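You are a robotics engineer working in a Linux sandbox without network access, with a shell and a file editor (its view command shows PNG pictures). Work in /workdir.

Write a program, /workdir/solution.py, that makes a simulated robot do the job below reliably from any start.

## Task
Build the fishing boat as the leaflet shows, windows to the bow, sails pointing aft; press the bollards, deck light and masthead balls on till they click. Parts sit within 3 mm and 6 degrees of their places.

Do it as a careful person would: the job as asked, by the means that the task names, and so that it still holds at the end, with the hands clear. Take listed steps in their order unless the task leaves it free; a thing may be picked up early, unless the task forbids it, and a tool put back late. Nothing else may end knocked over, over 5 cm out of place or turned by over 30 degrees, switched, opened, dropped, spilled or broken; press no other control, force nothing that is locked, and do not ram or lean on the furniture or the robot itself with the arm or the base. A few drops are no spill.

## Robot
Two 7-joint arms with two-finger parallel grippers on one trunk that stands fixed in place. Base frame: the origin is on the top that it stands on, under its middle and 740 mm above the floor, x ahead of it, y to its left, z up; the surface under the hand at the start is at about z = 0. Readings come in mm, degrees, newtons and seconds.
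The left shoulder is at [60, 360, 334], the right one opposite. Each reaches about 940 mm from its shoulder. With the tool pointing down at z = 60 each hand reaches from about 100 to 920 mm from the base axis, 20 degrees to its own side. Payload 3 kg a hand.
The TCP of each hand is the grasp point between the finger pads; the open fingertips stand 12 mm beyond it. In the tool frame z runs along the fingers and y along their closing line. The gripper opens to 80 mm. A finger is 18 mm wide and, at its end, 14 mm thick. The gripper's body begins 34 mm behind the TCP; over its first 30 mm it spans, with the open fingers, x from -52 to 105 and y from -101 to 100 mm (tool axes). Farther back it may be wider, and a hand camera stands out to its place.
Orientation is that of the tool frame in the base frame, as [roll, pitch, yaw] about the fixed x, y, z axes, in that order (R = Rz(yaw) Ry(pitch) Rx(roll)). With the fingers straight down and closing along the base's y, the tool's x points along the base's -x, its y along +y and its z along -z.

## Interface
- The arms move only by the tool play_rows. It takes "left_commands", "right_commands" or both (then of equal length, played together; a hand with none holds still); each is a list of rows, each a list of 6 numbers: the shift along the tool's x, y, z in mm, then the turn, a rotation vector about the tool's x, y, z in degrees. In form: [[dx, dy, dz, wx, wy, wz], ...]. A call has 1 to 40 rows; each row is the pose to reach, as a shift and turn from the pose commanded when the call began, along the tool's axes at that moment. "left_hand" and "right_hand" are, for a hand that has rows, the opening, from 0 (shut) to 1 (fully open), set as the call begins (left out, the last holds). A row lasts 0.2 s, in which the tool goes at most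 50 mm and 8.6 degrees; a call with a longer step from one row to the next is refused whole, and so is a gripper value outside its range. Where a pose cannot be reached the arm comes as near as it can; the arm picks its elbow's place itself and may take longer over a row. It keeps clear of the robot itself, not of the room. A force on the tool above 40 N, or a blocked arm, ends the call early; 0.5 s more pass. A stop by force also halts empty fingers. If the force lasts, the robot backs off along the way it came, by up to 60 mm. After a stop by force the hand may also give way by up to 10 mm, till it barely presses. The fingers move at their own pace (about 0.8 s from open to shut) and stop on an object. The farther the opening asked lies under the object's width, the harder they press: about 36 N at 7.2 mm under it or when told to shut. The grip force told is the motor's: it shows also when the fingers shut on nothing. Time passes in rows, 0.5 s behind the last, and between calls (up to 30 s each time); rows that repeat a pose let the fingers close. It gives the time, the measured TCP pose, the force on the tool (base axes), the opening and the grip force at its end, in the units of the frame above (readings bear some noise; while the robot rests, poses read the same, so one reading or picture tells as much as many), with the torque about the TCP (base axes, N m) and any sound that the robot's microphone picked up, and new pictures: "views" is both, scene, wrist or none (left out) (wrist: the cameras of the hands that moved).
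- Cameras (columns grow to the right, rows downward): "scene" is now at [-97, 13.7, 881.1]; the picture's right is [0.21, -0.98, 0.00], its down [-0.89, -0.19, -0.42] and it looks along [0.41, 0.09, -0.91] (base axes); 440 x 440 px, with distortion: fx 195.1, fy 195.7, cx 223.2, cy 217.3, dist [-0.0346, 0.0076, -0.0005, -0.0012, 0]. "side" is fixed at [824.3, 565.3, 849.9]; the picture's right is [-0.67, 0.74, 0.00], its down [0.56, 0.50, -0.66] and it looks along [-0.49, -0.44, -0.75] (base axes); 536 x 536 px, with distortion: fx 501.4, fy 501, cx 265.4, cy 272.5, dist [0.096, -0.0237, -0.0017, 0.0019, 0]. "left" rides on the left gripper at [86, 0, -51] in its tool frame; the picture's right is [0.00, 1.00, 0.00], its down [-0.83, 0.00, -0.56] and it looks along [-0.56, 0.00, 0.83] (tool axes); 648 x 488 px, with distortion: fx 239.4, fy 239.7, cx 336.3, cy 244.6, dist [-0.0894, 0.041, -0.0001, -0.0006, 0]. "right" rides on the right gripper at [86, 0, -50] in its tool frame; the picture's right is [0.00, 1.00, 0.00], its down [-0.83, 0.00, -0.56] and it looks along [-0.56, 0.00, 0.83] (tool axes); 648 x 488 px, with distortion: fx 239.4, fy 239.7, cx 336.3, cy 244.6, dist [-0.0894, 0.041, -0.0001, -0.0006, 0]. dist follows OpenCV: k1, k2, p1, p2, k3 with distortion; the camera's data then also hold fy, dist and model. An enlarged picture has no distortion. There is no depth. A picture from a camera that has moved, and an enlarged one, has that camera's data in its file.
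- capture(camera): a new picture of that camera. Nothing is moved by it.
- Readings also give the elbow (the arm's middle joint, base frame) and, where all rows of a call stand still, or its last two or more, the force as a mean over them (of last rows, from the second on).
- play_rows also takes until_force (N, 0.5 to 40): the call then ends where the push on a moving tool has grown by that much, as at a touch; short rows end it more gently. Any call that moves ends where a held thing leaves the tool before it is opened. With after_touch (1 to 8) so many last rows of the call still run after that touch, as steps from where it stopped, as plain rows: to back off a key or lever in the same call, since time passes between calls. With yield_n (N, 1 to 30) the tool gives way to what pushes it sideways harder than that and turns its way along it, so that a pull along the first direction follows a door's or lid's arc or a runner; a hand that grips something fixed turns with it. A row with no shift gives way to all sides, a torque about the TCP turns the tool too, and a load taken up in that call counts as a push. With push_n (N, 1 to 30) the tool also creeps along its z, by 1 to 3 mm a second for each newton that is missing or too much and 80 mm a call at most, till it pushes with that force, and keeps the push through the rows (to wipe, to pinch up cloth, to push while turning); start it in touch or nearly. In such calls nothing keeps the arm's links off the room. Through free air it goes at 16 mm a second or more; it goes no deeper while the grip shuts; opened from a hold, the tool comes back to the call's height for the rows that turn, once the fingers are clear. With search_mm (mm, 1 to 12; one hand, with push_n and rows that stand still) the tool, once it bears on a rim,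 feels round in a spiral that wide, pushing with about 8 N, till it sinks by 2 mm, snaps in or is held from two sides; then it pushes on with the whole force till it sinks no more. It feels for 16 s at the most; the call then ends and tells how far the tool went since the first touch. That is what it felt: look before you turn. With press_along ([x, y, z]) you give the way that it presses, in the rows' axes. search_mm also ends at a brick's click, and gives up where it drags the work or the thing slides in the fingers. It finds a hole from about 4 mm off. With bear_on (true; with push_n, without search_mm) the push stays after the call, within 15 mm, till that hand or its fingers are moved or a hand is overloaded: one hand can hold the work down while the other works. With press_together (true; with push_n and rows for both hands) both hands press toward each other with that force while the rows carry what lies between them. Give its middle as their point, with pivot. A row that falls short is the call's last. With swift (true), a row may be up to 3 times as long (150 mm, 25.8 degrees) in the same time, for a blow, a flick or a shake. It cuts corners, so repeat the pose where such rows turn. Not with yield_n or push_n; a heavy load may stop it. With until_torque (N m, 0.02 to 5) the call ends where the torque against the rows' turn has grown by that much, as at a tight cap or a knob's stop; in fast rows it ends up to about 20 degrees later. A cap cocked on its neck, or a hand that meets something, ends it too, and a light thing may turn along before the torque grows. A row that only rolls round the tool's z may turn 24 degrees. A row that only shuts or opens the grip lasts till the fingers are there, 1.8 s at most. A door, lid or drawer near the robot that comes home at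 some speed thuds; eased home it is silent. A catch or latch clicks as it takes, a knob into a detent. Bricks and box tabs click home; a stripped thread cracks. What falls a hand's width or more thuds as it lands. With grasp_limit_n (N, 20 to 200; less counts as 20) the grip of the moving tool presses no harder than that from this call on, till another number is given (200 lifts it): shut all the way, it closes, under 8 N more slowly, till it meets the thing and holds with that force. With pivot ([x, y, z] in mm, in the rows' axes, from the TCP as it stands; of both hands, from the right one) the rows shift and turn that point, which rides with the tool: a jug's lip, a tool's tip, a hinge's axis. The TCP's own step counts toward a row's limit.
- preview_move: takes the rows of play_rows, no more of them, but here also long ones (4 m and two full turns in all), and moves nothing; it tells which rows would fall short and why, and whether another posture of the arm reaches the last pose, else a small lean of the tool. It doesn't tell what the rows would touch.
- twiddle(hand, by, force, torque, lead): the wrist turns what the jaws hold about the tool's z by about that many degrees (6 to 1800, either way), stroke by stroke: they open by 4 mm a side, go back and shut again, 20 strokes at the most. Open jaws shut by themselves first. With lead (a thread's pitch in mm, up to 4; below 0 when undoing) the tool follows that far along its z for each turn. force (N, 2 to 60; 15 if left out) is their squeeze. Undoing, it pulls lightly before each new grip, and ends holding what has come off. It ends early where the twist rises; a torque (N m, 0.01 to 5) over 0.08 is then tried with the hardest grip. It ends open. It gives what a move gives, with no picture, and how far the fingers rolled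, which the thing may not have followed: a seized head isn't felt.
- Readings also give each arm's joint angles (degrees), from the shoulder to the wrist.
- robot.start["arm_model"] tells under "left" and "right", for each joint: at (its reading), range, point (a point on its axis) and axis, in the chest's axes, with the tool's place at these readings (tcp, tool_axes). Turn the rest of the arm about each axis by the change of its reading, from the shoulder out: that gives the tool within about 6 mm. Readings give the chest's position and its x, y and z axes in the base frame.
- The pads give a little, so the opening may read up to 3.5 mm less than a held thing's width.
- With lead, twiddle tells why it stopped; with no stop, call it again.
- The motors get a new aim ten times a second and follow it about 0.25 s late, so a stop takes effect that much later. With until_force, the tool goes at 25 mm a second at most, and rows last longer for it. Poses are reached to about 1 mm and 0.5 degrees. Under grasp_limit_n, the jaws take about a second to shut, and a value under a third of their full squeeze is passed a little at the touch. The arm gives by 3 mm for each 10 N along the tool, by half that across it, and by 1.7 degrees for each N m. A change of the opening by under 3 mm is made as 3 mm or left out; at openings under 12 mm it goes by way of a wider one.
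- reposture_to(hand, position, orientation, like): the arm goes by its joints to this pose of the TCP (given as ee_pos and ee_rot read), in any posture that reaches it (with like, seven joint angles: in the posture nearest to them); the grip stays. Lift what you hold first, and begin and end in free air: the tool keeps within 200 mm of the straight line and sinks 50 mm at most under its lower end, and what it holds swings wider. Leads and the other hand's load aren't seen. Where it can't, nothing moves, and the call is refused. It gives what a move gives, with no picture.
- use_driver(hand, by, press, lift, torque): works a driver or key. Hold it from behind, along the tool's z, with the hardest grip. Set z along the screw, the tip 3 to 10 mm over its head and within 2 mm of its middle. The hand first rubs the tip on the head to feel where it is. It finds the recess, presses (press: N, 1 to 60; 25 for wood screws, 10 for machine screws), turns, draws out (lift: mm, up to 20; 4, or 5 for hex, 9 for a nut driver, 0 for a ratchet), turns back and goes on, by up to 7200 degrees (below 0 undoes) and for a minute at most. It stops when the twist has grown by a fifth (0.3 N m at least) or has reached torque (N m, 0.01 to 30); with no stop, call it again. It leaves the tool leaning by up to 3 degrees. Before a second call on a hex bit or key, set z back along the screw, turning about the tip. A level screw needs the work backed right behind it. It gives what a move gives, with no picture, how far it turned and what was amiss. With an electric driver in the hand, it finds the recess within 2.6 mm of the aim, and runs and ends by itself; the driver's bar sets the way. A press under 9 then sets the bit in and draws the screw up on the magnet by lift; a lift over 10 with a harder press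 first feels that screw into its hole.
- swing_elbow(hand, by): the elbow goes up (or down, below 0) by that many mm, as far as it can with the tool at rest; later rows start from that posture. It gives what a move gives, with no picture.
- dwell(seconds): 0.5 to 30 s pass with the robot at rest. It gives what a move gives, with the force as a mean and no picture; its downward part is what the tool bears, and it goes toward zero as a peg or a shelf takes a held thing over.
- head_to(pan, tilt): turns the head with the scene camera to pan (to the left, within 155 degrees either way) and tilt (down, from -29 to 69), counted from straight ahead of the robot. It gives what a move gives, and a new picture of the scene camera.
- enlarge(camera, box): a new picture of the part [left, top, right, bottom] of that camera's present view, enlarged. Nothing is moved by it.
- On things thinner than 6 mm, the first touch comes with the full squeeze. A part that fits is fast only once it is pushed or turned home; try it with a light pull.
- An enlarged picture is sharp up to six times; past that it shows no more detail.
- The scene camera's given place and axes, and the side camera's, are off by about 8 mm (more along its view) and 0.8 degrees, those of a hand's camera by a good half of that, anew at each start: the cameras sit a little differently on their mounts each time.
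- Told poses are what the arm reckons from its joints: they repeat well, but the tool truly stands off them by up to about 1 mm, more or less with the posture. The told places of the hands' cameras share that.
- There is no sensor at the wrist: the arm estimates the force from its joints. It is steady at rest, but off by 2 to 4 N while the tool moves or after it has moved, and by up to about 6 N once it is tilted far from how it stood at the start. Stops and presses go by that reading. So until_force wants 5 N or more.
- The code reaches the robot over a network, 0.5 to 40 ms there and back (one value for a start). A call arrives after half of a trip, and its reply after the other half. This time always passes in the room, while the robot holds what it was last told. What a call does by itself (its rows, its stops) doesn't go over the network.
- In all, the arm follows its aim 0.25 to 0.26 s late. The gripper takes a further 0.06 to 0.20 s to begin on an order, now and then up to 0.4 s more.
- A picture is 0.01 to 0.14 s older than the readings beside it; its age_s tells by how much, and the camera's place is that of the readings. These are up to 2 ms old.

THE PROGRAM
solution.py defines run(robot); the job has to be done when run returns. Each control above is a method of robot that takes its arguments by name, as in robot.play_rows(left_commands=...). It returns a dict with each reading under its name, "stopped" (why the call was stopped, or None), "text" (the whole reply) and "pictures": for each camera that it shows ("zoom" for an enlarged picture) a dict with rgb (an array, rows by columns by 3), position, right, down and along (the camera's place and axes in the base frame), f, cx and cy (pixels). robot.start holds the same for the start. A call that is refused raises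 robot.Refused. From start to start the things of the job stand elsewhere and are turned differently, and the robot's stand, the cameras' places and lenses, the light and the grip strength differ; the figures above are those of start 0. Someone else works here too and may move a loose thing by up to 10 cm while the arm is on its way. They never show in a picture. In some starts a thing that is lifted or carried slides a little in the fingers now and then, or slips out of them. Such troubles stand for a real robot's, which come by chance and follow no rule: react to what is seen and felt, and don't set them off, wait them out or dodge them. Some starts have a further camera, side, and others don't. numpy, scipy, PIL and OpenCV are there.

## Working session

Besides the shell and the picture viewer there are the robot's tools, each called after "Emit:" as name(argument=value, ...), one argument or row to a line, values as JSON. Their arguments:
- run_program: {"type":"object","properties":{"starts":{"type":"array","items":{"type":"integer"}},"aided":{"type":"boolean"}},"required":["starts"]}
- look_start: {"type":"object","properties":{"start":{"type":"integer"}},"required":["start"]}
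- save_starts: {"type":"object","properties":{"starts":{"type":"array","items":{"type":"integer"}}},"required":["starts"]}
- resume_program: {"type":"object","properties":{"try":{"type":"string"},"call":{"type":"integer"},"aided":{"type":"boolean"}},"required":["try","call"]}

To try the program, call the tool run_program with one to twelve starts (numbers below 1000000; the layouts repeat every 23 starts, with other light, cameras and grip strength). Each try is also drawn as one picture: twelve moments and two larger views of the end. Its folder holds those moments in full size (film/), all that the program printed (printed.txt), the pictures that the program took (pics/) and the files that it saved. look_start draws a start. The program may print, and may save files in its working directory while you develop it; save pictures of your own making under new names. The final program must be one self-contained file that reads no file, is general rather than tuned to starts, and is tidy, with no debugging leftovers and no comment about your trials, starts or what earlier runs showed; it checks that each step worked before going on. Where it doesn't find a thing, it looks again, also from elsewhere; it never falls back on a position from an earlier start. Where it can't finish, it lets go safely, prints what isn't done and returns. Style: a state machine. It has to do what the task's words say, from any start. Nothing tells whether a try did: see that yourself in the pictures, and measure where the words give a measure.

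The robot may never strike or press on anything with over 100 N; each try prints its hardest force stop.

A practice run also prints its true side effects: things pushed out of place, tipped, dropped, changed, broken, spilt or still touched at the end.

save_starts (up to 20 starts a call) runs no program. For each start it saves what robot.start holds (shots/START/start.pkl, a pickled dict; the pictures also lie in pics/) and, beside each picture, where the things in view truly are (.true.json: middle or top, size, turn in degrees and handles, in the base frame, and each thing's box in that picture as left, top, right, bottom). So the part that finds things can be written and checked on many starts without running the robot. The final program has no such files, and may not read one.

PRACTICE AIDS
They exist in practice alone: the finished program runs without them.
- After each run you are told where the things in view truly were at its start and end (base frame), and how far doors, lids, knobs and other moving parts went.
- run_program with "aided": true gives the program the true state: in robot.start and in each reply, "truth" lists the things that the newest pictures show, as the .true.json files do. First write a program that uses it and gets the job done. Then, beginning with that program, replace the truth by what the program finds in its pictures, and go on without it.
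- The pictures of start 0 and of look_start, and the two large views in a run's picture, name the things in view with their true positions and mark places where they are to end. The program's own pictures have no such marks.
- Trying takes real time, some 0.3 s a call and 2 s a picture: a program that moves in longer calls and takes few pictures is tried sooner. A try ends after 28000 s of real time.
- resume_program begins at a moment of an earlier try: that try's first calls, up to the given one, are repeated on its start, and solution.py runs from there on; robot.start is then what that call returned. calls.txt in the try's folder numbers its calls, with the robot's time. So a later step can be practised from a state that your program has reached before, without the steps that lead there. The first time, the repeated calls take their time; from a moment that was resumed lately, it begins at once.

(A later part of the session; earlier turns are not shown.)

```bash
cd /workdir && cat src/g_plan.py
```

```text
# ---------------------------------------------------------------- choosing hand, grip and postures

APPROACH = 75.0         # a hand comes straight down on a part from this high, and goes up again
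HOVER = 25.0            # a held part waits this high over its peg
HAND_ROOM = 8.0         # what a hand likes to have round it among things
LEEWAY = 2.5            # how much of its margin it gives up where there is no other way
PICK_PLAY, RELEASE_PLAY = 12.0, 7.0     # how much wider than the part the fingers open
PAD_MIDDLE = frame([0, 0, 4])
TILTS = (0, 15, -15, 28, -28, 40, -40, 50, -50, 62, -62, 75, 90)
# A way to take a part: the tool's pose in the base frame, in the part's axes, and there once the fingers have shut.
PICK = np.dtype([("cost", float), ("tool", float, (4, 4)), ("stance", float, (4, 4)), ("grip", float, (4, 4)),
                 ("width", float), ("opening", float), ("sound", bool)])


@dataclass
class Reach:
    """A tool pose that an arm can take, with the posture from which it comes straight down to it."""

    arm: Arm
    cost: float
    index: int
    pose: np.ndarray
    posture: np.ndarray


@dataclass
class Targets:
    """Poses in which a part may be let go, with their costs and the heights of the ways down to them."""

    poses: np.ndarray
    costs: np.ndarray
    heights: np.ndarray
    aside: bool = False     # they are on the table, not on the boat

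    def raised(self, by):
        return Targets(raised(self.poses, by), self.costs, self.heights, self.aside)


@dataclass
class Transfer:
    """How to take a part from where it is to a target."""

    part: Thing
    targets: Targets
    cost: float
    hold: np.void           # a PICK
    pick: Reach
    place: Reach
    idle: np.ndarray        # the other arm's posture meanwhile


def likenesses(kind):
    """The turns that leave a part looking the same."""
    return np.array([frame(yaw=yaw) for yaw in np.arange(0, 360, kind.period or 15)])


def aligned(kind, pose, like):
    """The pose, turned about its own z as near to `like` as leaves the part looking the same."""
    turn = inverse(pose) @ like
    yaw = math.degrees(math.atan2(turn[1, 0] - turn[0, 1], turn[0, 0] + turn[1, 1]))
    return pose @ frame(yaw=kind.period * round(yaw / kind.period) if kind.period else yaw)


def raised(poses, heights):
    out = poses.copy()
    out[:, 2, 3] += heights
    return out


def slant(poses):
    """How far from straight down the fingers point."""
    return np.degrees(np.arccos(np.clip(-poses[..., 2, 2], -1, 1)))


def awkwardness(arm, q):
    tight = np.maximum(25 - np.minimum(q - arm.low, arm.high - q), 0)
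    return (np.sum(tight ** 2, -1) / 200 + np.maximum(60 - q[..., 3], 0) / 6
            + np.abs(q[..., 2]) / 45 + np.abs(q[..., 4]) / 70 + 3 * (np.abs(q[..., 4]) > 90))


def pad_overlaps(grips, length, heights):
    """Along how many mm of a side's height the pads bear; the grips are in that side's axes."""
    reach, overlaps = max(length / 2 - 2, 0), []
    for inwards in (-3, 0, 3) if length else (0,):
        along = np.clip(grips[:, 0, 3:] + inwards, -reach, reach)
        points = np.stack(np.broadcast_arrays(along, 0, np.arange(*heights, 0.5)), -1) - grips[:, None, :3, 3]
        x, _, z = np.moveaxis(points @ grips[:, :3, :3], -1, 0)
        overlaps.append(0.5 * np.sum((np.abs(x) < 8) & (z > -4.5) & (z < 10.5), 1))
    return np.max(overlaps, 0)


def level_sides(part):
    """The sides across which the fingers can close level: (the part's like pose, side, the tool's yaw)."""
    found = {}
    for turn, side, flip in itertools.product(likenesses(part.kind), part.kind.sides, (0, 180)):
        x, y, z = (part.pose @ turn @ side[0])[:3, 1]
        yaw = math.degrees(math.atan2(-x, y)) + flip
        if abs(z) < 0.1:
            found.setdefault(round(yaw / 5) % 72, (part.pose @ turn, side, yaw))
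    return list(found.values())


def picks(kind, like, side, yaw, options):
    """The picks by one side of a part, raised where the hand would meet what the part rests on.

    options: rows of (tilt, height, offset, roll, skew, shift). With the last three, the fingers push the part into
    line as they shut.
    """
    axes, width, length, heights = side
    tilt, height, offset, roll, skew, shift = options.T
    none = np.zeros(len(options))
    aims = nudges(np.c_[carry(like @ axes, np.c_[offset, none, height]), none, none, none + yaw])
    leaning = frame(rotation=FINGERS_DOWN) @ nudges(np.outer(tilt, np.eye(6)[4])) @ inverse(PAD_MIDDLE)
    askew = nudges(np.outer(skew, np.eye(6)[5])) @ nudges(np.c_[none, shift, none, roll, none, none])
    opening = width + PICK_PLAY + 2 * np.abs(shift) + np.hypot(roll, skew) * (0.15 + width / 200)
    found = np.zeros(len(options), PICK)
    found["width"], found["opening"] = width, np.minimum(opening, 80)
    bottoms = hand_centres(aims @ askew @ leaning, found["opening"])[..., 2] - HAND["radius"] - HAND["room"]
    aims = raised(aims, np.maximum(carry(like, kind.shape.corners)[:, 2].min() + 0.6 - bottoms.min(1), 0))
    found["tool"] = aims @ askew @ leaning
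    found["stance"], found["grip"] = inverse(like) @ found["tool"], inverse(like) @ aims @ leaning
    higher_pad = raised(aims, (width / 2 + np.abs(shift)) * np.abs(np.radians(roll))) @ leaning
    overlap = pad_overlaps(inverse(like @ axes) @ higher_pad, length, heights)
    flaw = np.maximum(4.5 - overlap, 0) + np.maximum(opening - 84, 0)
    found["sound"] = flaw == 0
    found["cost"] = (np.abs(tilt) / 7 + np.abs(height - np.clip(kind.holds[0], *heights)) / 7 + 0.3 * (axes[1, 1] < 0.5)
                     + np.abs(offset) / (3 + length / 6) + np.maximum(9 - overlap, 0) / 1.5 + 10 * flaw
                     + np.hypot(roll, skew) / 6 + np.abs(shift) / 6)
    return found


def crowding(room, enough=HAND_ROOM):
    """What a lack of room costs."""
    return 0.4 * (enough - room) + 4 * np.maximum(-room, 0)


class Planner:
    """Finds reaches and transfers that keep clear of the world."""

    def __init__(self, world):
        self.world = world

    def rests(self, arm):
        """Postures with the hand drawn up out of the way, the best first."""
        q = np.array([(turn, lean, 0, 105, 0, 75 - lean, -45) for turn in (0, -40, 25, -80, 50)
                      for lean in (-45, -25, -5)], float)
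        bulk = arm.bulk[arm.bulk["link"] > 1]
        return q[self.world.room(arm.centres(q, bulk), bulk) > TRAVEL_ROOM - 1]

    def idles(self, arm):
        """A few such postures for the other arm."""
        return self.rests(self.world.other(arm))[::3]

    def parking(self, arm, idle):
        """What it costs to bring the other arm into the posture `idle`."""
        return np.abs(idle - self.world.postures[self.world.other(arm)]).max() / 100

    def hand_room(self, poses, heights, openings, skip=(), enough=HAND_ROOM):
        """The least room that a hand has as it comes down to each tool pose; it may end right over something."""
        heights, openings = (np.broadcast_to(value, len(poses)) for value in (heights, openings))
        room = np.full(len(poses), enough)
        for share in np.linspace(0, 1, 1 + math.ceil(heights.max(initial=0) / 15)):
            alive = np.flatnonzero(room > -LEEWAY)
            centres = hand_centres(raised(poses[alive], share * heights[alive]), openings[alive])
            found = self.world.room(centres, HAND, skip, enough)
            room[alive] = np.where((found < 0) | (share > 0) | (heights[alive] == 0), np.minimum(room[alive], found), enough)
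        return room

    def hand_costs(self, poses, heights, openings, skip=(), enough=HAND_ROOM):
        """For each tool pose, what the hand's lack of room costs; infinite if it can't come down to it."""
        room = self.hand_room(poses, heights, openings, skip, enough)
        return np.where(room >= 0, crowding(room, enough), np.inf)

    def reach(self, arm, poses, costs, heights, skip=(), idle=None, near=None, limit=np.inf):
        """The cheapest of the tool poses to which the arm can come straight down from those heights."""
        heights = np.broadcast_to(heights, len(poses))
        usable = np.flatnonzero(costs < limit)
        index, q = arm.postures(poses[usable])
        index = usable[index]
        near = self.world.postures[arm] if near is None else near
        cost = costs[index] + awkwardness(arm, q) + np.abs(q - near).max(1) / 120
        order = np.flatnonzero((cost < limit) & (arm.slack(q) > 5))
        order = order[np.argsort(cost[order])]
        order = np.r_[order[:24], order[24::1 + len(order) // 600]]
        for some in np.split(order, range(24, len(order), 150)) if len(order) else ():
            at, room = q[some], self.world.arm_room(arm, q[some], arm.bulk, skip, idle)
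            for share in np.linspace(0, 1, 1 + math.ceil(heights.max() / 30))[1:]:
                some, at, room = some[room > -LEEWAY], at[room > -LEEWAY], room[room > -LEEWAY]
                if len(some):
                    ahead = arm.follow(at, raised(poses[index[some]], share * heights[index[some]]))
                    smooth = (np.abs(ahead - at).max(1) < 16) & (arm.slack(ahead) > 4)
                    at = np.where(smooth[:, None], ahead, at)
                    room = np.minimum(room, np.where(smooth, self.world.arm_room(arm, at, arm.bulk, skip, idle), -99))
            total = np.where((room > -LEEWAY) & self.world.untried(arm, at, 20),
                             cost[some] + 0.4 * crowding(room, TRAVEL_ROOM), np.inf)
            if np.isfinite(total).any():
                best = total.argmin()
                return Reach(arm, total[best], index[some[best]], poses[index[some[best]]], at[best])
        return None

    def viewpoint(self, arm, point, distance, slants=(10, 25, 40), skip=(), side=None, idle=None):
        """A reach from which the hand's camera has the point in free view; `side` is the way to look from."""
        sight = CAMERA_MOUNT[:3, 3] + distance * CAMERA_MOUNT[:3, :3] @ unit([0, -0.1, 1])
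        options = grid(np.array(slants, float), np.arange(0.0, 360, 20))
        poses = np.array([tool_pose(point, yaw, 28 - angle) @ frame(-sight) for angle, yaw in options])
        eyes = (poses @ CAMERA_MOUNT)[:, :3, 3]
        costs = np.abs(options[:, 0] - slants[0]) / 15 + 2.5 * self.hand_costs(poses, 0, 80, enough=TRAVEL_ROOM)
        if side is not None:
            costs += 4 * (1 - unit((eyes - point)[:, :2]) @ unit(side))
        screens = self.world.screens(skip)
        costs += [10 * screened(eye, np.array([point], float), screens, 6)[0] for eye in eyes]
        return self.reach(arm, poses, costs, 0, idle=idle)

    def prod(self, arm, part, idle):
        """A reach that puts the shut fingertips on top of a part."""
        top = carry(part.pose, part.shape.high * UP) + 3 * UP
        options = grid([0.0, 10.0, -10.0], np.arange(0.0, 360, 15))
        poses = np.array([tool_pose(top, yaw, tilt) @ frame([0, 0, -FINGERTIP]) for tilt, yaw in options])
        costs = np.abs(options[:, 0]) / 4 + self.hand_costs(poses, APPROACH, 0, [part])
        return self.reach(arm, poses, costs, APPROACH, [part], idle)

    def seats(self, step):
        """The targets on the boat for a step."""
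        turns_ = likenesses(step.kind)
        early = np.repeat(np.array(step.early, float), len(turns_))
        poses = np.tile(self.world.hull.pose @ frame(step.seat) @ turns_, (len(step.early), 1, 1))
        return Targets(raised(poses, early), early / 12, np.maximum(step.slide + HOVER - early, 50))

    def free_spots(self, part, bare):
        """The targets on the table, out of the bare points, that leave the most room to take the part again."""
        world = self.world
        bare = bare[world.on_table(bare, 90) & (bare[:, 0] > 120)]
        away = np.linalg.norm(bare[:, :2] - part.pose[:2, 3], axis=1)
        low = world.clearance(bare + 10 * UP, part.shape.radius + 50, [part]) - part.shape.radius
        worth = low + 0.5 * world.clearance(bare + 100 * UP, 150, [part]) - away / 30
        for arm in world.arms:
            worth -= np.maximum(np.abs(np.linalg.norm((bare - arm.shoulder)[:, :2], axis=1) - 500) - 200, 0) / 8
        worth[(low < 12) | (away < 30)] = -np.inf
        rests = [rest @ turn for rest, _ in part.kind.rests if lean_of(rest) < 135
                 for turn in (np.eye(4), frame(yaw=180))[:1 + (lean_of(rest) > 45 and part.kind.period < 360)]]
        poses, costs, most = [], [], worth.max(initial=-np.inf)
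        while np.isfinite(worth).any() and len(costs) < 5 * 12 * len(rests):
            spot = bare[worth.argmax()]
            for rest, yaw in itertools.product(rests, range(0, 360, 30)):
                poses.append(frame(spot, yaw) @ rest)
                costs.append((most - worth.max()) / 5 + lean_of(rest) / 8)
            worth[np.linalg.norm(bare - spot, axis=1) < 110] = -np.inf
        return Targets(np.reshape(poses, (-1, 4, 4)), np.array(costs), np.full(len(costs), APPROACH), aside=True)

    def placing(self, arm, part, hold, targets, idle=None, near=None, limit=np.inf):
        """The best reach that puts the held part on one of the targets."""
        poses = targets.poses @ hold["grip"]
        costs = np.where((slant(poses) > 95) | (np.abs(poses[:, 2, 1]) > 0.3), np.inf, targets.costs)
        some = costs < limit
        costs[some] += self.hand_costs(poses[some], targets.heights[some], hold["width"] + RELEASE_PLAY, [part])
        return self.reach(arm, poses, costs, targets.heights, [part], idle, near, limit)

    def lift(self, part):
        """How far a part has to be lifted to come free."""
        fitted = [step for step, own in self.world.parts.items() if own is part and part.parent is self.world.hull]
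        return max([APPROACH, *(step.slide + HOVER for step in fitted)])

    def square_picks(self, part):
        """The picks that hold a part squarely, in groups of one grip."""
        found = np.concatenate([
            picks(part.kind, like, side, yaw, grid(TILTS, part.kind.holds, span(0.3 * side[2], 8), [0], [0], [0]))
            for like, side, yaw in level_sides(part)] or [np.zeros(0, PICK)])
        found = found[found["sound"]]
        found["cost"] += self.hand_costs(found["tool"], self.lift(part), found["opening"])
        found = found[np.isfinite(found["cost"])]
        grips = np.unique(found["grip"].round(1) + 0.0, axis=0, return_inverse=True)[1].ravel()
        return [found[grips == k] for k in np.unique(grips)]

    def rough_picks(self, part):
        """Picks that are good enough to set a part aside, in groups; they are bred from random ones."""
        random, found = np.random.default_rng(0), [np.zeros(0, PICK)]
        sides = level_sides(part)
        for like, side, yaw in sides:
            length, (low, high) = side[2:]
            bounds = np.array([(-36, low - 5, -length / 2 - 9, -16, -35, -28), (66, high + 8, length / 2 + 9, 16, 35, 28)])
            parents = max(12, 200 // len(sides))
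            options = random.uniform(*bounds, (30 * parents, 6))
            options[:, 3:] *= random.random((len(options), 3)) < 0.5
            for scatter in 0.08 * 0.8 ** np.arange(7):
                tried = picks(part.kind, like, side, yaw, options)
                room = self.hand_room(tried["tool"], APPROACH, tried["opening"])
                tried["cost"] += crowding(room)
                found.append(tried[tried["sound"] & (room > -LEEWAY)])
                options = np.repeat(options[np.argsort(tried["cost"])[:parents]], 10, 0)
                change = random.normal(0, scatter, options.shape) * (random.random(options.shape) < 0.5)
                options = np.clip(options + change * np.ptp(bounds, axis=0), *bounds)
        found = np.concatenate(found)
        found = found[np.argsort(found["cost"])]
        found = found[np.sort(np.unique(np.round(7 * found["tool"][:, :3, :3]) + 0.0, axis=0, return_index=True)[1])]
        return [found[k:k + 30] for k in range(0, len(found), 30)]

    def transfer(self, part, targets, groups=None):
        """The cheapest way to bring the part to one of the targets, or None."""
        best = None
        groups = sorted(self.square_picks(part) if groups is None else groups, key=lambda group: group["cost"].min())
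        rests = {arm: self.idles(arm) for arm in self.world.arms}
        for choice, group, arm in itertools.product(range(4), groups, self.world.arms):
            if choice >= len(rests[arm]) or (choice and best and best.cost < 16):
                continue
            idle = rests[arm][choice]
            base = 2 * choice + self.parking(arm, idle)
            spare = (best.cost if best else np.inf) - base
            if spare < group["cost"].min() + 2:
                continue
            pick = self.reach(arm, group["tool"], group["cost"], self.lift(part), [part], idle, limit=spare - 1)
            if pick:
                hold = group[pick.index].copy()
                place = self.placing(arm, part, hold, targets, idle, pick.posture, spare - pick.cost)
                if place and pick.cost + place.cost < spare:
                    best = Transfer(part, targets, base + pick.cost + place.cost, hold, pick, place, idle)
        return best

    def ahead(self, todo, step):
        """The world as it will be when that step's turn has come."""
        hull = self.world.hull
        return self.world.supposing({self.world.parts[earlier]: (hull.pose @ frame(earlier.seat), hull)
                                     for earlier in todo[:todo.index(step)]})

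    def staging(self, todo, step, bare):
        """A transfer that sets a step's part down where it can be taken to its seat when its turn comes."""
        part = self.world.parts[step]
        groups, targets = self.rough_picks(part), self.free_spots(part, bare)
        for _ in range(8):
            transfer = self.transfer(part, targets, groups)
            if transfer is None:
                return None
            rest = targets.poses[transfer.place.index]
            with self.ahead(todo, step), self.world.supposing({part: (rest, None)}):
                if self.transfer(part, self.seats(step)):
                    return transfer
            near = np.linalg.norm(targets.poses[:, :3, 3] - rest[:3, 3], axis=1) < 60
            alike = np.abs(targets.poses[:, :3, :3] - rest[:3, :3])[..., 2 * (not part.kind.period)].max(1) < 0.7
            targets.costs[near] += np.where(alike[near], np.inf, 2)
        return None

    def boxed_in(self, todo, step, bare):
        """Whether a step's part will be out of the hands' reach by the time that its turn comes."""
        part = self.world.parts[step]
        with self.ahead(todo, step):
            return not (self.transfer(part, self.seats(step))
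                        or self.transfer(part, self.free_spots(part, bare), self.rough_picks(part)))
```

```bash
cd /workdir && cat src/h_hand.py
```

```text
# ---------------------------------------------------------------- moving and looking

NARROWEST_VIEW = 45.0       # the radius that an enlarged picture covers at least
STANDSTILL = [[0.0] * 6]
PRESS_STEP = 1.4            # adds about 3 N against something hard


class Trouble(Exception):
    """Something did not go as planned."""


class Blocked(Trouble):
    """A move could not be planned, was refused, or did not arrive."""


class Slipped(Trouble):
    """The held part has left the fingers."""

    def __init__(self, hand):
        super().__init__(f"a part slipped out of the {hand.name} hand")
        self.hand = hand


class Hand:
    """One arm with its gripper and camera. Every reply of the robot keeps the world's postures up to date."""

    def __init__(self, robot, world, arm):
        self.robot, self.world, self.arm, self.name = robot, world, arm, arm.name
        self.correction = np.eye(4)     # from the camera's pose as told to its true one
        self.green = TABLE_GREEN        # the table's colour in its latest pictures
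        self.load = None                # the part held
        self.grip = None                # the tool's pose in that part's axes
        self.held_width = 0.0           # the opening just after it was gripped
        self.clicked = False            # whether a click was heard since
        self.way_out = -np.inf          # while the fingers are among things: the height to go straight back to
        self.idle_force = np.zeros(3)   # what the force reads with nothing touched
        self.note(robot.start)
        self.mount = inverse(self.pose) @ View(robot.start["pictures"][self.name]).told
        self.lens = robot.start["pictures"][self.name]

    def note(self, reply):
        self.force = np.array(reply[f"{self.name}_ft_force"], float)
        self.clicked |= any(word in str(reply.get("heard")) for word in ("snap", "click"))
        turn = Rotation.from_euler("xyz", reply[f"{self.name}_ee_rot"], degrees=True)
        self.stand(frame(reply[f"{self.name}_ee_pos"], rotation=turn.as_matrix()))
        self.world.postures[self.arm] = np.array(reply[f"{self.name}_joint angles"], float)
        self.world.openings[self.arm] = float(reply[f"{self.name}_grip_width"])
        if self.load and self.opening < self.held_width - 3.5:
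            raise Slipped(self)
        return reply

    def stand(self, pose):
        self.pose = pose
        if self.load:
            self.load.put(pose @ inverse(self.grip))

    @property
    def opening(self):
        return self.world.openings[self.arm]

    def call(self, control, **arguments):
        try:
            return getattr(self.robot, control)(**arguments)
        except self.robot.Refused as refusal:
            raise Blocked(str(refusal)) from refusal

    def spheres(self):
        """The arm with what it holds."""
        points = carry(inverse(self.grip), self.load.shape.surface(16)) if self.load else []
        held = np.array([(TOOL, point, 1, 0, 5, 0) for point in points], SPHERE)
        return np.concatenate([self.arm.opened(self.opening), held])

    def travel(self, posture):
        """Goes to a posture along a route that keeps clear of the world, and by another where the robot refuses."""
        if np.abs(posture - self.world.postures[self.arm]).max() < 5 and gap(self.pose, self.arm.tool(posture)) < 2:
            return
        for _ in range(4):
            route = Router(self.world, self.arm, posture, self.spheres(), [self.load]).find()
            if route is None:
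                break
            if all(self.swing(goal) for goal in route):
                return
        raise Blocked(f"no free way for the {self.name} arm")

    def swing(self, goal):
        """Goes straight in the joints, by stages; tells whether the robot took them all."""
        start = self.world.postures[self.arm]
        line = np.linspace(start, goal, 2 + int(np.abs(goal - start)[:6].max() / 12.5))[1:]
        while len(line):
            stages = dict.fromkeys(min(stage, len(line) - 1) for stage in (3, 1, 5))
            taken = next((stage for stage in stages if self.reposture(line[stage])), None)
            if taken is None:
                self.world.refused[self.arm].append(line[min(1, len(line) - 1)])
                return False
            line = line[taken + 1:]
        return True

    def reposture(self, q):
        """Goes to a posture near by; tells whether the robot took it."""
        pose, before = self.arm.tool(q), self.world.postures[self.arm]
        orientation = Rotation.from_matrix(pose[:3, :3]).as_euler("xyz", degrees=True)
        try:
            reply = self.robot.reposture_to(hand=self.name, position=pose[:3, 3].tolist(),
                                            orientation=orientation.tolist(), like=q.tolist())
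        except self.robot.Refused:
            return False
        self.world.trails[self.arm] = [*self.world.trails[self.arm][-5:], before]
        self.note(reply)
        if gap(self.pose, pose) > 8:
            self.world.refused[self.arm].append(q)
            raise Blocked(f"the {self.name} arm stopped on its way: {reply['stopped']}")
        return True

    def rows(self, goal, step):
        way = inverse(self.pose) @ goal
        whole = np.r_[way[:3, 3], spin_of(way)]
        count = math.ceil(max(np.linalg.norm(whole[:3]) / step, np.linalg.norm(whole[3:]) / 6, 1))
        return np.linspace(0, whole, min(count, 40) + 1)[1:].tolist()

    def play(self, rows, opening=None, **options):
        options[f"{self.name}_commands"] = rows
        if opening is not None:
            options[f"{self.name}_hand"] = float(np.clip(opening / 80, 0, 1))
        return self.note(self.call("play_rows", **options))

    def glide(self, goal, step=20.0, opening=None, **options):
        """Goes in a straight line, `step` mm a row; tells whether it arrived."""
        self.play(self.rows(goal, step), opening, **options)
        return gap(self.pose, goal) < 2

    def dive(self):
        """Notes the height from which it is going down among things."""
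        self.way_out = self.pose[2, 3]

    def grasp(self, part, pose, hold):
        """Shuts the fingers on a part that lies at that pose; tells whether they hold something of its width."""
        astray = six_of(inverse(pose @ hold["stance"]) @ self.pose)
        self.play(STANDSTILL, 0)
        if not -4.5 < self.opening - hold["width"] < 3:
            return False
        self.grip = hold["grip"] @ nudge(astray * [1, 0, 1, 0, 1, 0])
        self.load, self.held_width, self.clicked = part, self.opening, False
        self.stand(self.pose)
        return True

    def release(self, opening):
        self.load = None
        self.play(STANDSTILL, opening)

    def let_go(self, opening, pose, parent=None):
        """Leaves the held part at that pose, and goes straight up to the height that it came from."""
        self.load.put(pose, parent)
        self.release(opening)
        self.withdraw()

    def withdraw(self, **options):
        """Goes straight up out from among things; tells whether it got there."""
        rise, self.way_out = max(self.way_out - self.pose[2, 3], 0), -np.inf
        return rise < 1 or self.glide(shifted(self.pose, rise * UP), 12, **options)

    def tare(self):
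        """Notes what the force reads after a free move downwards."""
        self.idle_force = self.force

    def jog(self, shift):
        self.play([[*(shift @ self.pose[:3, :3]), 0.0, 0.0, 0.0]])

    def press(self, force, travel):
        """Pushes down by small steps till it hears a click, reaches that force or has sunk that far; then eases off.

        It gives way to the sideways force that comes from the arm's bending.
        """
        start = aim = self.pose[2, 3]
        for _ in range(26):
            push = self.force - self.idle_force
            if self.clicked or push[2] > force or start - self.pose[2, 3] > travel:
                break
            self.jog([*(0.15 * push[:2]), -PRESS_STEP])
            aim -= PRESS_STEP
        self.jog(0.8 * max(self.pose[2, 3] - aim, 0) * UP)

    def look(self, point=None, radius=None):
        """A picture: the camera's whole view, or the part of it within the radius of a base-frame point."""
        if point is None:
            picture = self.call("capture", camera=self.name)["pictures"][self.name]
        else:
            whole = View(self.lens)
            whole.pose = self.pose @ self.mount @ self.correction
            pixels = whole.project(point + max(radius, NARROWEST_VIEW) * np.r_[np.eye(3), -np.eye(3)])
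            size = whole.size * np.clip(np.max(np.ptp(pixels, axis=0) / whole.size), 1 / 6, 1)
            corner = np.clip((pixels.min(0) + pixels.max(0) - size) / 2, 0, whole.size - size)
            box = np.r_[corner, corner + size].round().astype(int).tolist()
            picture = self.call("enlarge", camera=self.name, box=box)["pictures"]["zoom"]
        view = View(picture, self.correction)
        view.tool = view.told @ inverse(self.mount)
        view.robot = [(PALM, view.tool), self.world.beads(self.arm, False), self.world.beads(self.world.other(self.arm)),
                      *((FINGER, view.tool @ pose) for pose in finger_poses(self.opening))]
        self.stand(view.tool)
        return view.balance(self.green)
```

```bash
cd /workdir && cat src/i_scout.py
```

```text
# ---------------------------------------------------------------- finding things

ON_TABLE = (3, 3, 0, 0, 0, 4)       # how freely a fit may move a thing that rests on the table


@dataclass
class Sighting:
    """A pose found in a picture, with how well the colours (cover) and the edges (share) agree."""

    kind: Kind
    pose: np.ndarray
    cover: float
    share: float

    @property
    def score(self):
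        return self.cover + self.share

    @property
    def credible(self):
        return self.cover > 0.4 and self.share > 0.3 and self.score > 0.95


def settle(view, kind, matches, tries=3):
    """Fits the edges for the best few colour matches that differ in their turn; the best Sighting."""
    sightings, taken = [], []
    for cover, pose in matches:
        if cover < max(0.25, matches[0][0] - 0.2) or len(taken) == tries:
            break
        if all(np.linalg.norm(spin_of(inverse(other) @ pose)) > 25 for other in taken):
            taken.append(pose)
            upright_round = not kind.period and lean_of(pose) % 180 < 1
            spread = np.multiply(ON_TABLE, [1, 1, 1, 1, 1, not upright_round])
            pose, share = refine([view], kind.shape, pose, spread, about=kind.shape.middle)
            sightings.append(Sighting(kind, pose, cover, share))
    return max(sightings, key=lambda sighting: sighting.score, default=Sighting(kind, matches[0][1], 0.0, 0.0))


def ringed(view, sighting):
    """How much of what the picture shows close round a sighting is bare table."""
    shape, middle = sighting.kind.shape, carry(sighting.pose, sighting.kind.shape.middle)
    rim = view.ground(view.project(carry(sighting.pose, shape.corners)), middle[2]) - middle
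    ways = circle(1, 0, count=48)
    ring = middle + ways * ((rim @ ways.T).max(0)[:, None] + 3)
    ring = ring[view.shows(ring, view.screens, 3)]
    return (view.sample(view.mask("table"), ring).sum() + 1) / (len(ring) + 2)


def coverage(views, kind, pose):
    """How much of what the pictures would show of a part in that pose has its colours."""
    points, coloured = carry(pose, kind.shape.surface(2.5)), []
    for view in views:
        coloured += list(view.sample(view.mask(*kind.colours), points[view.shows(points, view.screens, 0.5)]))
    return sum(coloured) / (len(coloured) + 5)


def examine(view, kind, point, reach, tumbled=False):
    """The best Sighting of a part of that kind whose middle is seen about where the point is."""
    best, pixel = None, view.project(point)
    for rest, period in kind.rests if tumbled else kind.rests[:1 + kind.topples]:
        at = view.ground(pixel, carry(rest, kind.shape.middle)[2]) * [1, 1, 0]
        poses = [frame(at, yaw) @ rest for yaw in np.arange(0, period or 1, 6)]
        sighting = settle(view, kind, sweep(view, kind.shape, kind.colours, poses, reach), 4)
        if best is None or sighting.score > best.score + 0.12:
            best = sighting
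        if best.score > 1.7:
            break
    return best


class Scout:
    """Keeps the world up to date from the cameras' pictures."""

    def __init__(self, robot, world):
        self.robot, self.world = robot, world
        self.axes = np.arange(-100.0, 900, 10), np.arange(-850.0, 850, 10)
        self.cells = grid(*self.axes, [0.0])
        self.seen = np.zeros(len(self.cells), bool)     # cells of the table that a camera has had in free view
        self.bare = np.zeros(len(self.cells), bool)     # those that showed the table's own colour
        self.searched = np.zeros(len(self.cells), bool)     # those that a hand's camera has seen from near by
        self.strangers = []                             # spots that were looked at closely and are no part
        self.tumbled = set()                            # the kinds of parts that may lie any way up
        self.head_correction = np.eye(4)

    def balanced(self, view, green=TABLE_GREEN):
        """Balances a wide picture by the table in it."""
        some = self.cells[::7][self.world.on_table(self.cells[::7], 80)]
        some = some[view.shows(some, self.world.screens(), 10)]
        return view.balance(np.median(view.sample(view.rgb, some), 0) if len(some) > 25 else green)

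    def head_view(self, picture):
        view = View(picture, self.head_correction)
        view.robot = [self.world.beads(arm) for arm in self.world.arms]
        return self.balanced(view)

    def head_zoom(self):
        """The table as the head sees it, enlarged."""
        whole = View(self.robot.start["pictures"]["scene"])
        (near, right), (far, left) = self.world.table
        pixels = whole.project(grid([near + 100, far], [right - 40, left + 40], [0.0]))
        size = whole.size * min(1, np.max(np.ptp(pixels, axis=0) / whole.size))
        corner = np.clip((pixels.min(0) + pixels.max(0) - size) / 2, 0, whole.size - size)
        box = np.r_[corner, corner + size].round().astype(int).tolist()
        return self.head_view(self.robot.enlarge(camera="scene", box=box)["pictures"]["zoom"])

    def measure_table(self, view, reach):
        """Moves the table's far, left and right edges to where its colour ends, if that shows in the picture."""
        table, screens = self.world.table, self.world.screens()
        for corner, axis in ((1, 0), (1, 1), (0, 1)):
            across = table[corner, axis] + (2 * corner - 1) * span(reach, 2)
            along = np.arange(table[0, 1 - axis] + 100, table[1, 1 - axis] - 30, 15)
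            points = grid(along, across, [0.0])[:, [1 - axis, axis, 2]].reshape(len(along), -1, 3)
            green = view.sample(view.mask("table"), points) & view.frames(points, 3)
            green = ndimage.binary_opening(green, np.ones((1, 10)))
            last = len(across) - 1 - green[:, ::-1].argmax(1)
            lines = np.flatnonzero(last < len(across) - 5)
            lines = lines[view.shows(points[lines, last[lines] + 4], screens, 6)]
            ends = across[last[lines]]
            alike = np.abs(ends[:, None] - ends) < 7
            if len(ends) and alike.sum(1).max() >= 7:
                table[corner, axis] = np.median(ends[alike[alike.sum(1).argmax()]])

    def find_furniture(self, view):
        """Finds the hull, the leaflet and the rack anywhere on the table; tells whether all three were there."""
        world = self.world
        middle = np.r_[world.table.mean(0), 0]
        for thing, yaws in ((world.hull, span(177, 6)), (world.leaflet, span(40, 4)), (world.rack, span(177, 6))):
            known = [other for other in (world.hull, world.leaflet) if other.pose is not None and other is not thing]
            view.screens = [(other.shape, other.pose) for other in known]
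            at = middle
            for reach in (500, 40):
                matches = sweep(view, thing.shape, thing.kind.colours, [frame(at, yaw) for yaw in yaws], reach)
                at = matches[0][1][:3, 3]
            sighting = settle(view, thing.kind, matches)
            if not sighting.credible:
                return False
            thing.put(sighting.pose)
        world.rack.put(max((world.rack.pose @ frame(yaw=yaw) for yaw in (0, 180)), key=self.rack_likeness(view)))
        return True

    def rack_likeness(self, view):
        """A measure of how well the rack, with what it holds, agrees with the picture in a given pose."""
        riders = self.world.riders(self.world.rack)

        def likeness(pose):
            on_rack = [np.eye(4), *(rider.local for rider in riders[1:])]
            return fit([(view, rider.shape) for rider in riders],
                       lambda x: [inverse(view.pose) @ pose @ nudge(x) @ local for local in on_rack],
                       (3, 3, 1e-3, 1e-3, 1e-3, 2), (3, 2))[1]

        return likeness

    def realign(self, view, hull):
        """Takes the hull's pose as a hand's camera has measured it, and corrects the head's findings by that."""
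        error = (hull[:3, 3] - self.world.hull.pose[:3, 3]) * [1, 1, 0]
        view.pose = shifted(view.pose, error)
        self.head_correction = inverse(view.told) @ view.pose
        self.world.hull.put(hull)
        self.world.table += error[:2]
        for thing in (self.world.rack, self.world.leaflet):
            thing.put(shifted(thing.pose, error))

    def track(self, view, thing):
        """Measures one of the large things anew. None: too little of it is in view; else whether it was there."""
        view.screens = self.world.screens([thing])
        points = carry(thing.pose, Sight(view, thing.shape, inverse(view.pose) @ thing.pose).points)
        if len(points) < 100 or np.sqrt(np.linalg.eigvalsh(np.cov(points[:, :2].T))[0]) < 18:
            return None
        before = refine([view], thing.shape, thing.pose, np.zeros(6), (2,))[1]
        pose = search(view, thing.shape, [thing.pose @ frame(yaw=yaw) for yaw in span(2, 1)],
                      grid(span(14, 2), span(14, 2), [0.0]))
        pose, share = refine([view], thing.shape, pose, ON_TABLE, (4, 3, 2))
        evidence = share * len(points)
        if share > max(0.45, before + 0.1) and (evidence > 0.8 * thing.evidence or (share > 0.65 and evidence > 250)):
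            thing.put(pose)
            thing.evidence = evidence
        thing.evidence = max(thing.evidence, before * len(points))
        return max(share, before) > 0.3

    def note_bare(self, view):
        """Notes which cells the picture shows bare; returns those that it shows from well above."""
        rays = self.cells - view.eye
        shown = np.flatnonzero(np.linalg.norm(rays[:, :2], axis=1) < -1.2 * rays[:, 2])
        shown = shown[view.shows(self.cells[shown], self.world.screens(self.world.clutter), 6)]
        self.seen[shown] = True
        self.bare[shown] |= view.sample(view.mask("table"), self.cells[shown])
        return shown

    def next_target(self, hints):
        """The point of the table that is most worth a look, or None once all of it has been searched.

        hints: (point, how far round it a missing part may well be).
        """
        world = self.world
        left = np.flatnonzero(~self.searched & world.on_table(self.cells, 20) & (self.cells[:, 0] > 0))
        left = left[~screened(4000 * UP, self.cells[left], world.screens(), 8)]
        if not len(left):
            return None
        worth = np.zeros(len(self.cells))
        for point, reach in hints:
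            worth[left] += reach ** -2 / (1 + (np.linalg.norm(self.cells[left] - point * [1, 1, 0], axis=1) / reach) ** 4)
        worth *= np.where(self.bare, 1, 5)
        worth = ndimage.gaussian_filter(worth.reshape(len(self.axes[0]), -1), 7).ravel()
        target = self.cells[left[worth[left].argmax()]]
        self.searched |= np.linalg.norm(self.cells - target, axis=1) < 45
        return target

    def start_over(self):
        """Forgets where it has looked."""
        self.searched[:] = False
        self.strangers = []

    def map_clutter(self):
        """Takes what covers the table and is nothing known for an obstacle, and trusts the rest to be free."""
        world = self.world
        covered = np.flatnonzero(self.seen & ~self.bare & world.on_table(self.cells, 15))
        covered = covered[~screened(4000 * UP, self.cells[covered], world.screens(world.clutter), 22)]
        image = np.isin(np.arange(len(self.cells)), covered).reshape(len(self.axes[0]), -1)
        labels, count = ndimage.label(ndimage.binary_opening(image, np.ones((3, 3))))
        world.clutter = []
        for label in range(1, count + 1):
            points = (self.cells[labels.ravel() == label, None, :2] + grid([-8, 8], [-8, 8])).reshape(-1, 2)
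            outline = cv2.convexHull(points.astype(np.float32))[:, 0]
            world.clutter.append(fixture([prism(outline, 0, min(110.0, 1.5 * np.ptp(points, axis=0).max()))]))
        world.unknown = 0.0

    def loose(self, hand=None):
        """The parts that are not on the rack, on the boat or in that hand."""
        return [part for part in self.world.parts.values()
                if part.parent is None and (hand is None or part is not hand.load)]

    def forget_moved(self, view, hand):
        """Forgets the place of a loose part where the picture shows the bare table instead."""
        for part in self.loose(hand):
            if part.pose is not None and np.linalg.norm(part.pose[:3, 3] - view.eye) < 450:
                points = carry(part.pose, (part.shape.corners + part.shape.middle) / 2)
                shown = view.shows(points, self.world.screens([part]), 3)
                if shown.mean() > 0.7 and view.sample(view.mask("table"), points[shown]).mean() > 0.8:
                    part.local = None

    def spots(self, view):
        """Patches of a part's size that are neither table nor anything known, the largest first: (point, radius)."""
        foreign = ~view.mask("table")[::2, ::2]
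        where = np.argwhere(foreign)
        points = view.ground(2.0 * where[:, ::-1])
        rays = points - view.eye
        asked = (np.linalg.norm(rays[:, :2], axis=1) < -1.6 * rays[:, 2]) & self.world.on_table(points, 8)
        asked[asked] = view.shows(points[asked], self.world.screens(), 3.5)
        foreign[tuple(where.T)] = asked
        labels, count = ndimage.label(ndimage.binary_dilation(foreign))
        found = []
        for label in range(1, count + 1):
            pixels = 2.0 * np.argwhere(foreign & (labels == label))[:, ::-1]
            points = view.ground(pixels, 12.0)
            point = (points.min(0) + points.max(0)) / 2
            pixel = 2 * (point - view.eye) @ view.pose[:3, 2] / view.focal[0]
            breadth = pixel + 4 * np.sqrt(abs(np.linalg.eigvalsh(np.cov(points[:, :2].T, bias=True))[0]))
            radius = np.linalg.norm(points - point, axis=1).max()
            if len(points) * pixel ** 2 > 45 and breadth > 7 and radius < 95 and view.within(pixels, 6).all():
                found.append((point, radius))
        return sorted(found, key=lambda spot: -spot[1])

    def identify(self, hand, point, radius):
        """Looks closely at a spot, and notes the part that lies there; tells whether there was one."""
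        view = hand.look(point, max(1.2 * radius + 12, 32))
        view.screens = self.world.screens([*self.loose(hand), *self.world.clutter])
        around = point + grid(span(radius + 2, 1), span(radius + 2, 1), [0.0])
        around = around[view.shows(around, self.world.screens(self.world.clutter))]
        sightings = [examine(view, kind, point, 6 + max(0.4 * kind.shape.radius, radius - 0.7 * kind.shape.radius),
                             kind in self.tumbled)
                     for kind in dict.fromkeys(part.kind for part in self.loose(hand))
                     if view.sample(view.mask(kind.colours[0]), around).sum() > 25]
        best = max(sightings, key=lambda sighting: sighting.score, default=None)
        if best is None or not best.credible or ringed(view, best) < 0.6:
            return False

        def doubt(part):
            """It is the part known to lie there, else a missing one, else the nearest, which has been moved."""
            return 12 if part.pose is None else gap(part.pose, best.pose)

        part = min((part for part in self.loose(hand) if part.kind is best.kind), key=doubt)
        if doubt(part) < 140:
            part.put(best.pose)
        return doubt(part) < 140

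    def wide(self, hand):
        view = self.balanced(hand.look(), hand.green)
        hand.green = view.green
        return view

    def scan(self, hand, view=None):
        """Takes in what a hand's camera shows; tells whether the hull and the rack still stand where they stood."""
        world = self.world
        view = view or self.wide(hand)
        steady = [self.track(view, thing) for thing in (world.hull, world.rack, world.leaflet)]
        if False in steady[:2]:
            return False
        self.measure_table(view, 40)
        self.forget_moved(view, hand)
        tried = list(self.strangers)
        spots = self.spots(view)
        while spots:
            point, radius = spots.pop(0)
            if all(np.linalg.norm(point - other) + abs(radius - size) > 8 + size / 4 for other, size in tried):
                tried.append((point, radius))
                if not self.identify(hand, point, radius):
                    self.strangers.append((point, radius))
                elif radius > 20:
                    spots = self.spots(view)
        shown = self.note_bare(view)
        self.searched[shown] |= self.bare[shown]
        return True

    def close_view(self, hand, part, margin=8.0):
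        """An enlarged picture of a part, with everything else as screens."""
        view = hand.look(carry(part.pose, part.shape.middle), 0.85 * part.shape.radius + margin)
        view.screens = self.world.screens([part, *self.world.clutter])
        return view

    def find_again(self, hand, part):
        """Measures a part from close by; returns the view, or None, forgetting its place, if it isn't there."""
        view = self.close_view(hand, part, 16)
        if part.parent is None:
            sighting = examine(view, part.kind, carry(part.pose, part.shape.middle), 12, part.kind in self.tumbled)
            pose, found = sighting.pose, sighting.credible
        else:
            turns_ = [part.pose @ frame(yaw=yaw) for yaw in span(24 if part.kind.period else 0, 3)]
            pose = search(view, part.shape, turns_, grid(span(4, 0.5), span(4, 0.5), [0.0]))
            pose, share = refine([view], part.shape, pose, (1, 1, 0.3, 1, 1, 3 if part.kind.period else 0))
            found = share > 0.35
        if not found:
            part.local = part.parent = None
            return None
        part.put(pose, part.parent)
        return view

    @staticmethod
    def triangulate(views, part, pose):
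        """A part's pose, height included, from views at several distances; and the share of edges that agree."""
        turn = 3 if part.kind.period or lean_of(pose) > 45 else 0
        lean = 0.05 if part.parent is None else 1.0
        pose, _ = refine(views, part.shape, pose, (1.5, 1.5, 1, lean, lean, turn), (8, 5, 3, 2, 2), part.shape.middle)
        return pose, refine(views[-1:], part.shape, pose, (0.7, 0.7, 0.7, 0, 0, 0), (8, 4, 2))[1]

    @staticmethod
    def measure_grip(hand, view):
        """Fits the held part to a picture, since it may have slid or swung between the pads."""
        kind, pads = hand.load.kind, view.tool @ PAD_MIDDLE
        view.screens = []
        before = inverse(hand.grip @ PAD_MIDDLE)
        lever = max(0.4, kind.shape.radius / 45)
        swings = span(20, 1 / lever)
        slides = grid(span(8, 0.5), [0], span(8, 0.5))
        odds = 1 / (1 + 0.04 * np.hypot(np.linalg.norm(slides, axis=1), lever * swings[:, None]))
        poses = [pads @ frame(rotation=spin([0, swing, 0])) @ before for swing in swings]
        held = inverse(pads) @ search(view, kind.shape, poses, slides @ pads[:3, :3].T, odds)
        x, share = fit([(view, kind.shape)], lambda y: [inverse(view.pose) @ pads @ nudge(y) @ held],
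                       (0.4, 0.5, 0.3, 0.5, 1, (0.01, 2, 0.5)[len(kind.widths) if kind.period else 0]), (6, 4, 3, 2, 2))
        hand.grip = inverse(PAD_MIDDLE @ nudge(x) @ held)
        hand.stand(view.tool)
        return six_of(nudge(x) @ held @ inverse(before)), share

    def measure_seat(self, hand, step, wide):
        """The pose in which the held part will sit, from the hull or from the part that is to carry it."""
        world, part = self.world, hand.load
        top = carry(world.hull.pose, np.add(step.seat, step.slide * UP))
        middle = carry(part.pose, part.shape.middle)
        view = hand.look((top + middle) / 2, np.linalg.norm(top - middle) / 2 + 0.7 * part.shape.radius + 10)
        self.measure_grip(hand, view)
        wide.screens = view.screens = world.screens([world.hull])
        hull, _ = refine([wide], HULL.shape, world.hull.pose, (2, 2, 1, 0.1, 0.1, 1), (3, 2, 2), step.seat)
        hull, _ = refine([view], HULL.shape, hull, (0.3, 0.3, 0, 0, 0, 0), (4, 3, 2))
        world.hull.put(hull)
        if step.on is None:
            return hull @ frame(step.seat)
        below = next(other for other in STEPS if other.name == step.on)
        carrier = world.parts[below]
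        wide.screens = view.screens = world.screens([carrier])
        spread = (0.5, 0.5, 0.3, 0.1, 0.1, 2) if carrier.kind.period else (0.2, 0.2, 0.1, 0.7, 0.7, 0)
        carrier.put(refine([wide, view], carrier.shape, carrier.pose, spread)[0], world.hull)
        return carrier.pose @ frame(np.subtract(step.seat, below.seat))

    def measure_fitted(self, views, step):
        """Fits a part on the boat to the pictures: in its seat, unless it clearly stands proud or turned."""
        part, kind = self.world.parts[step], step.kind
        seat = aligned(kind, self.world.hull.pose @ frame(step.seat), part.pose)
        yaws, heights = span(180 if kind.period == 360 else 0, 3), np.arange(0, min(step.slide, 25) + 2, 0.5)
        odds = 1 / (1 + np.hypot(0.01 * heights, np.minimum(0.004 * np.abs(yaws), 0.05)[:, None]))
        sightings = []
        for pose in seat, search(views[-1], kind.shape, [seat @ frame(yaw=yaw) for yaw in yaws],
                                 np.outer(heights, UP), odds):
            pose, _ = refine(views, kind.shape, pose, (0.4, 0.4, 0.5, 0.4, 0.4, 2 if kind.period else 0))
            share = np.mean([refine([view], kind.shape, pose, (0.4, 0.4, 0.2, 0, 0, 0), (4, 2))[1] for view in views])
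            sightings.append(Sighting(kind, pose, coverage(views, kind, pose), share))
        best = sightings[1] if sightings[1].score > sightings[0].score + 0.15 else sightings[0]
        part.put(best.pose, self.world.hull)
        return best


def calibrate(hand, hull, hull_views, finger_views):
    """Finds how the hand's camera truly sits, from pictures of the hull and of the open fingers.

    Returns the hull's pose, or None if the pictures don't agree.
    """
    seen = []
    for view in hull_views:
        matches = sweep(view, HULL.shape, HULL.colours, [hull @ frame(yaw=yaw) for yaw in span(6, 2)], 40)
        pose = search(view, HULL.shape, [matches[0][1] @ frame(yaw=yaw) for yaw in span(2, 1)],
                      grid(span(10, 2), span(10, 2), span(8, 4)))
        seen.append(inverse(view.pose) @ refine([view], HULL.shape, pose, (5, 5, 5, 1, 1, 2))[0])
    start = hull_views[0].pose @ seen[0]
    start = frame(start[:3, 3] * [1, 1, 0], yaw_of(start))

    def hulls(x):
        return [inverse(view.told @ nudge(x)) @ start @ nudge(x[6:]) for view in hull_views]

    def fingers(x):
        return [inverse(hand.mount @ nudge(x)) @ frame(x[12:15]) @ pose for pose in finger_poses(80 + x[15])]

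    def misses(x):
        corners = HULL.shape.corners[::25]
        return np.concatenate([x / spread, *((carry(a, corners) - carry(b, corners)).ravel() for a, b in zip(hulls(x), seen))])

    spread = np.array([6, 6, 6, 1, 1, 1, 10, 10, 0.7, 0.1, 0.1, 3, 0.35, 0.35, 0.35, 0.4])
    x = least_squares(misses, np.zeros(len(spread)), loss="soft_l1").x
    for view in finger_views:
        view.robot = []
    pairs = [(view, HULL.shape) for view in hull_views] + [(view, FINGER) for view in finger_views for _ in range(2)]
    x, share = fit(pairs, lambda y: hulls(y) + fingers(y) * len(finger_views), spread, (6, 5, 4, 3, 2, 2), x)
    if share < 0.4:
        return None
    hand.correction, hand.mount = nudge(x), frame(-x[12:15]) @ hand.mount
    pose = start @ nudge(x[6:])
    return frame(pose[:3, 3] * [1, 1, 0], yaw_of(pose))
```

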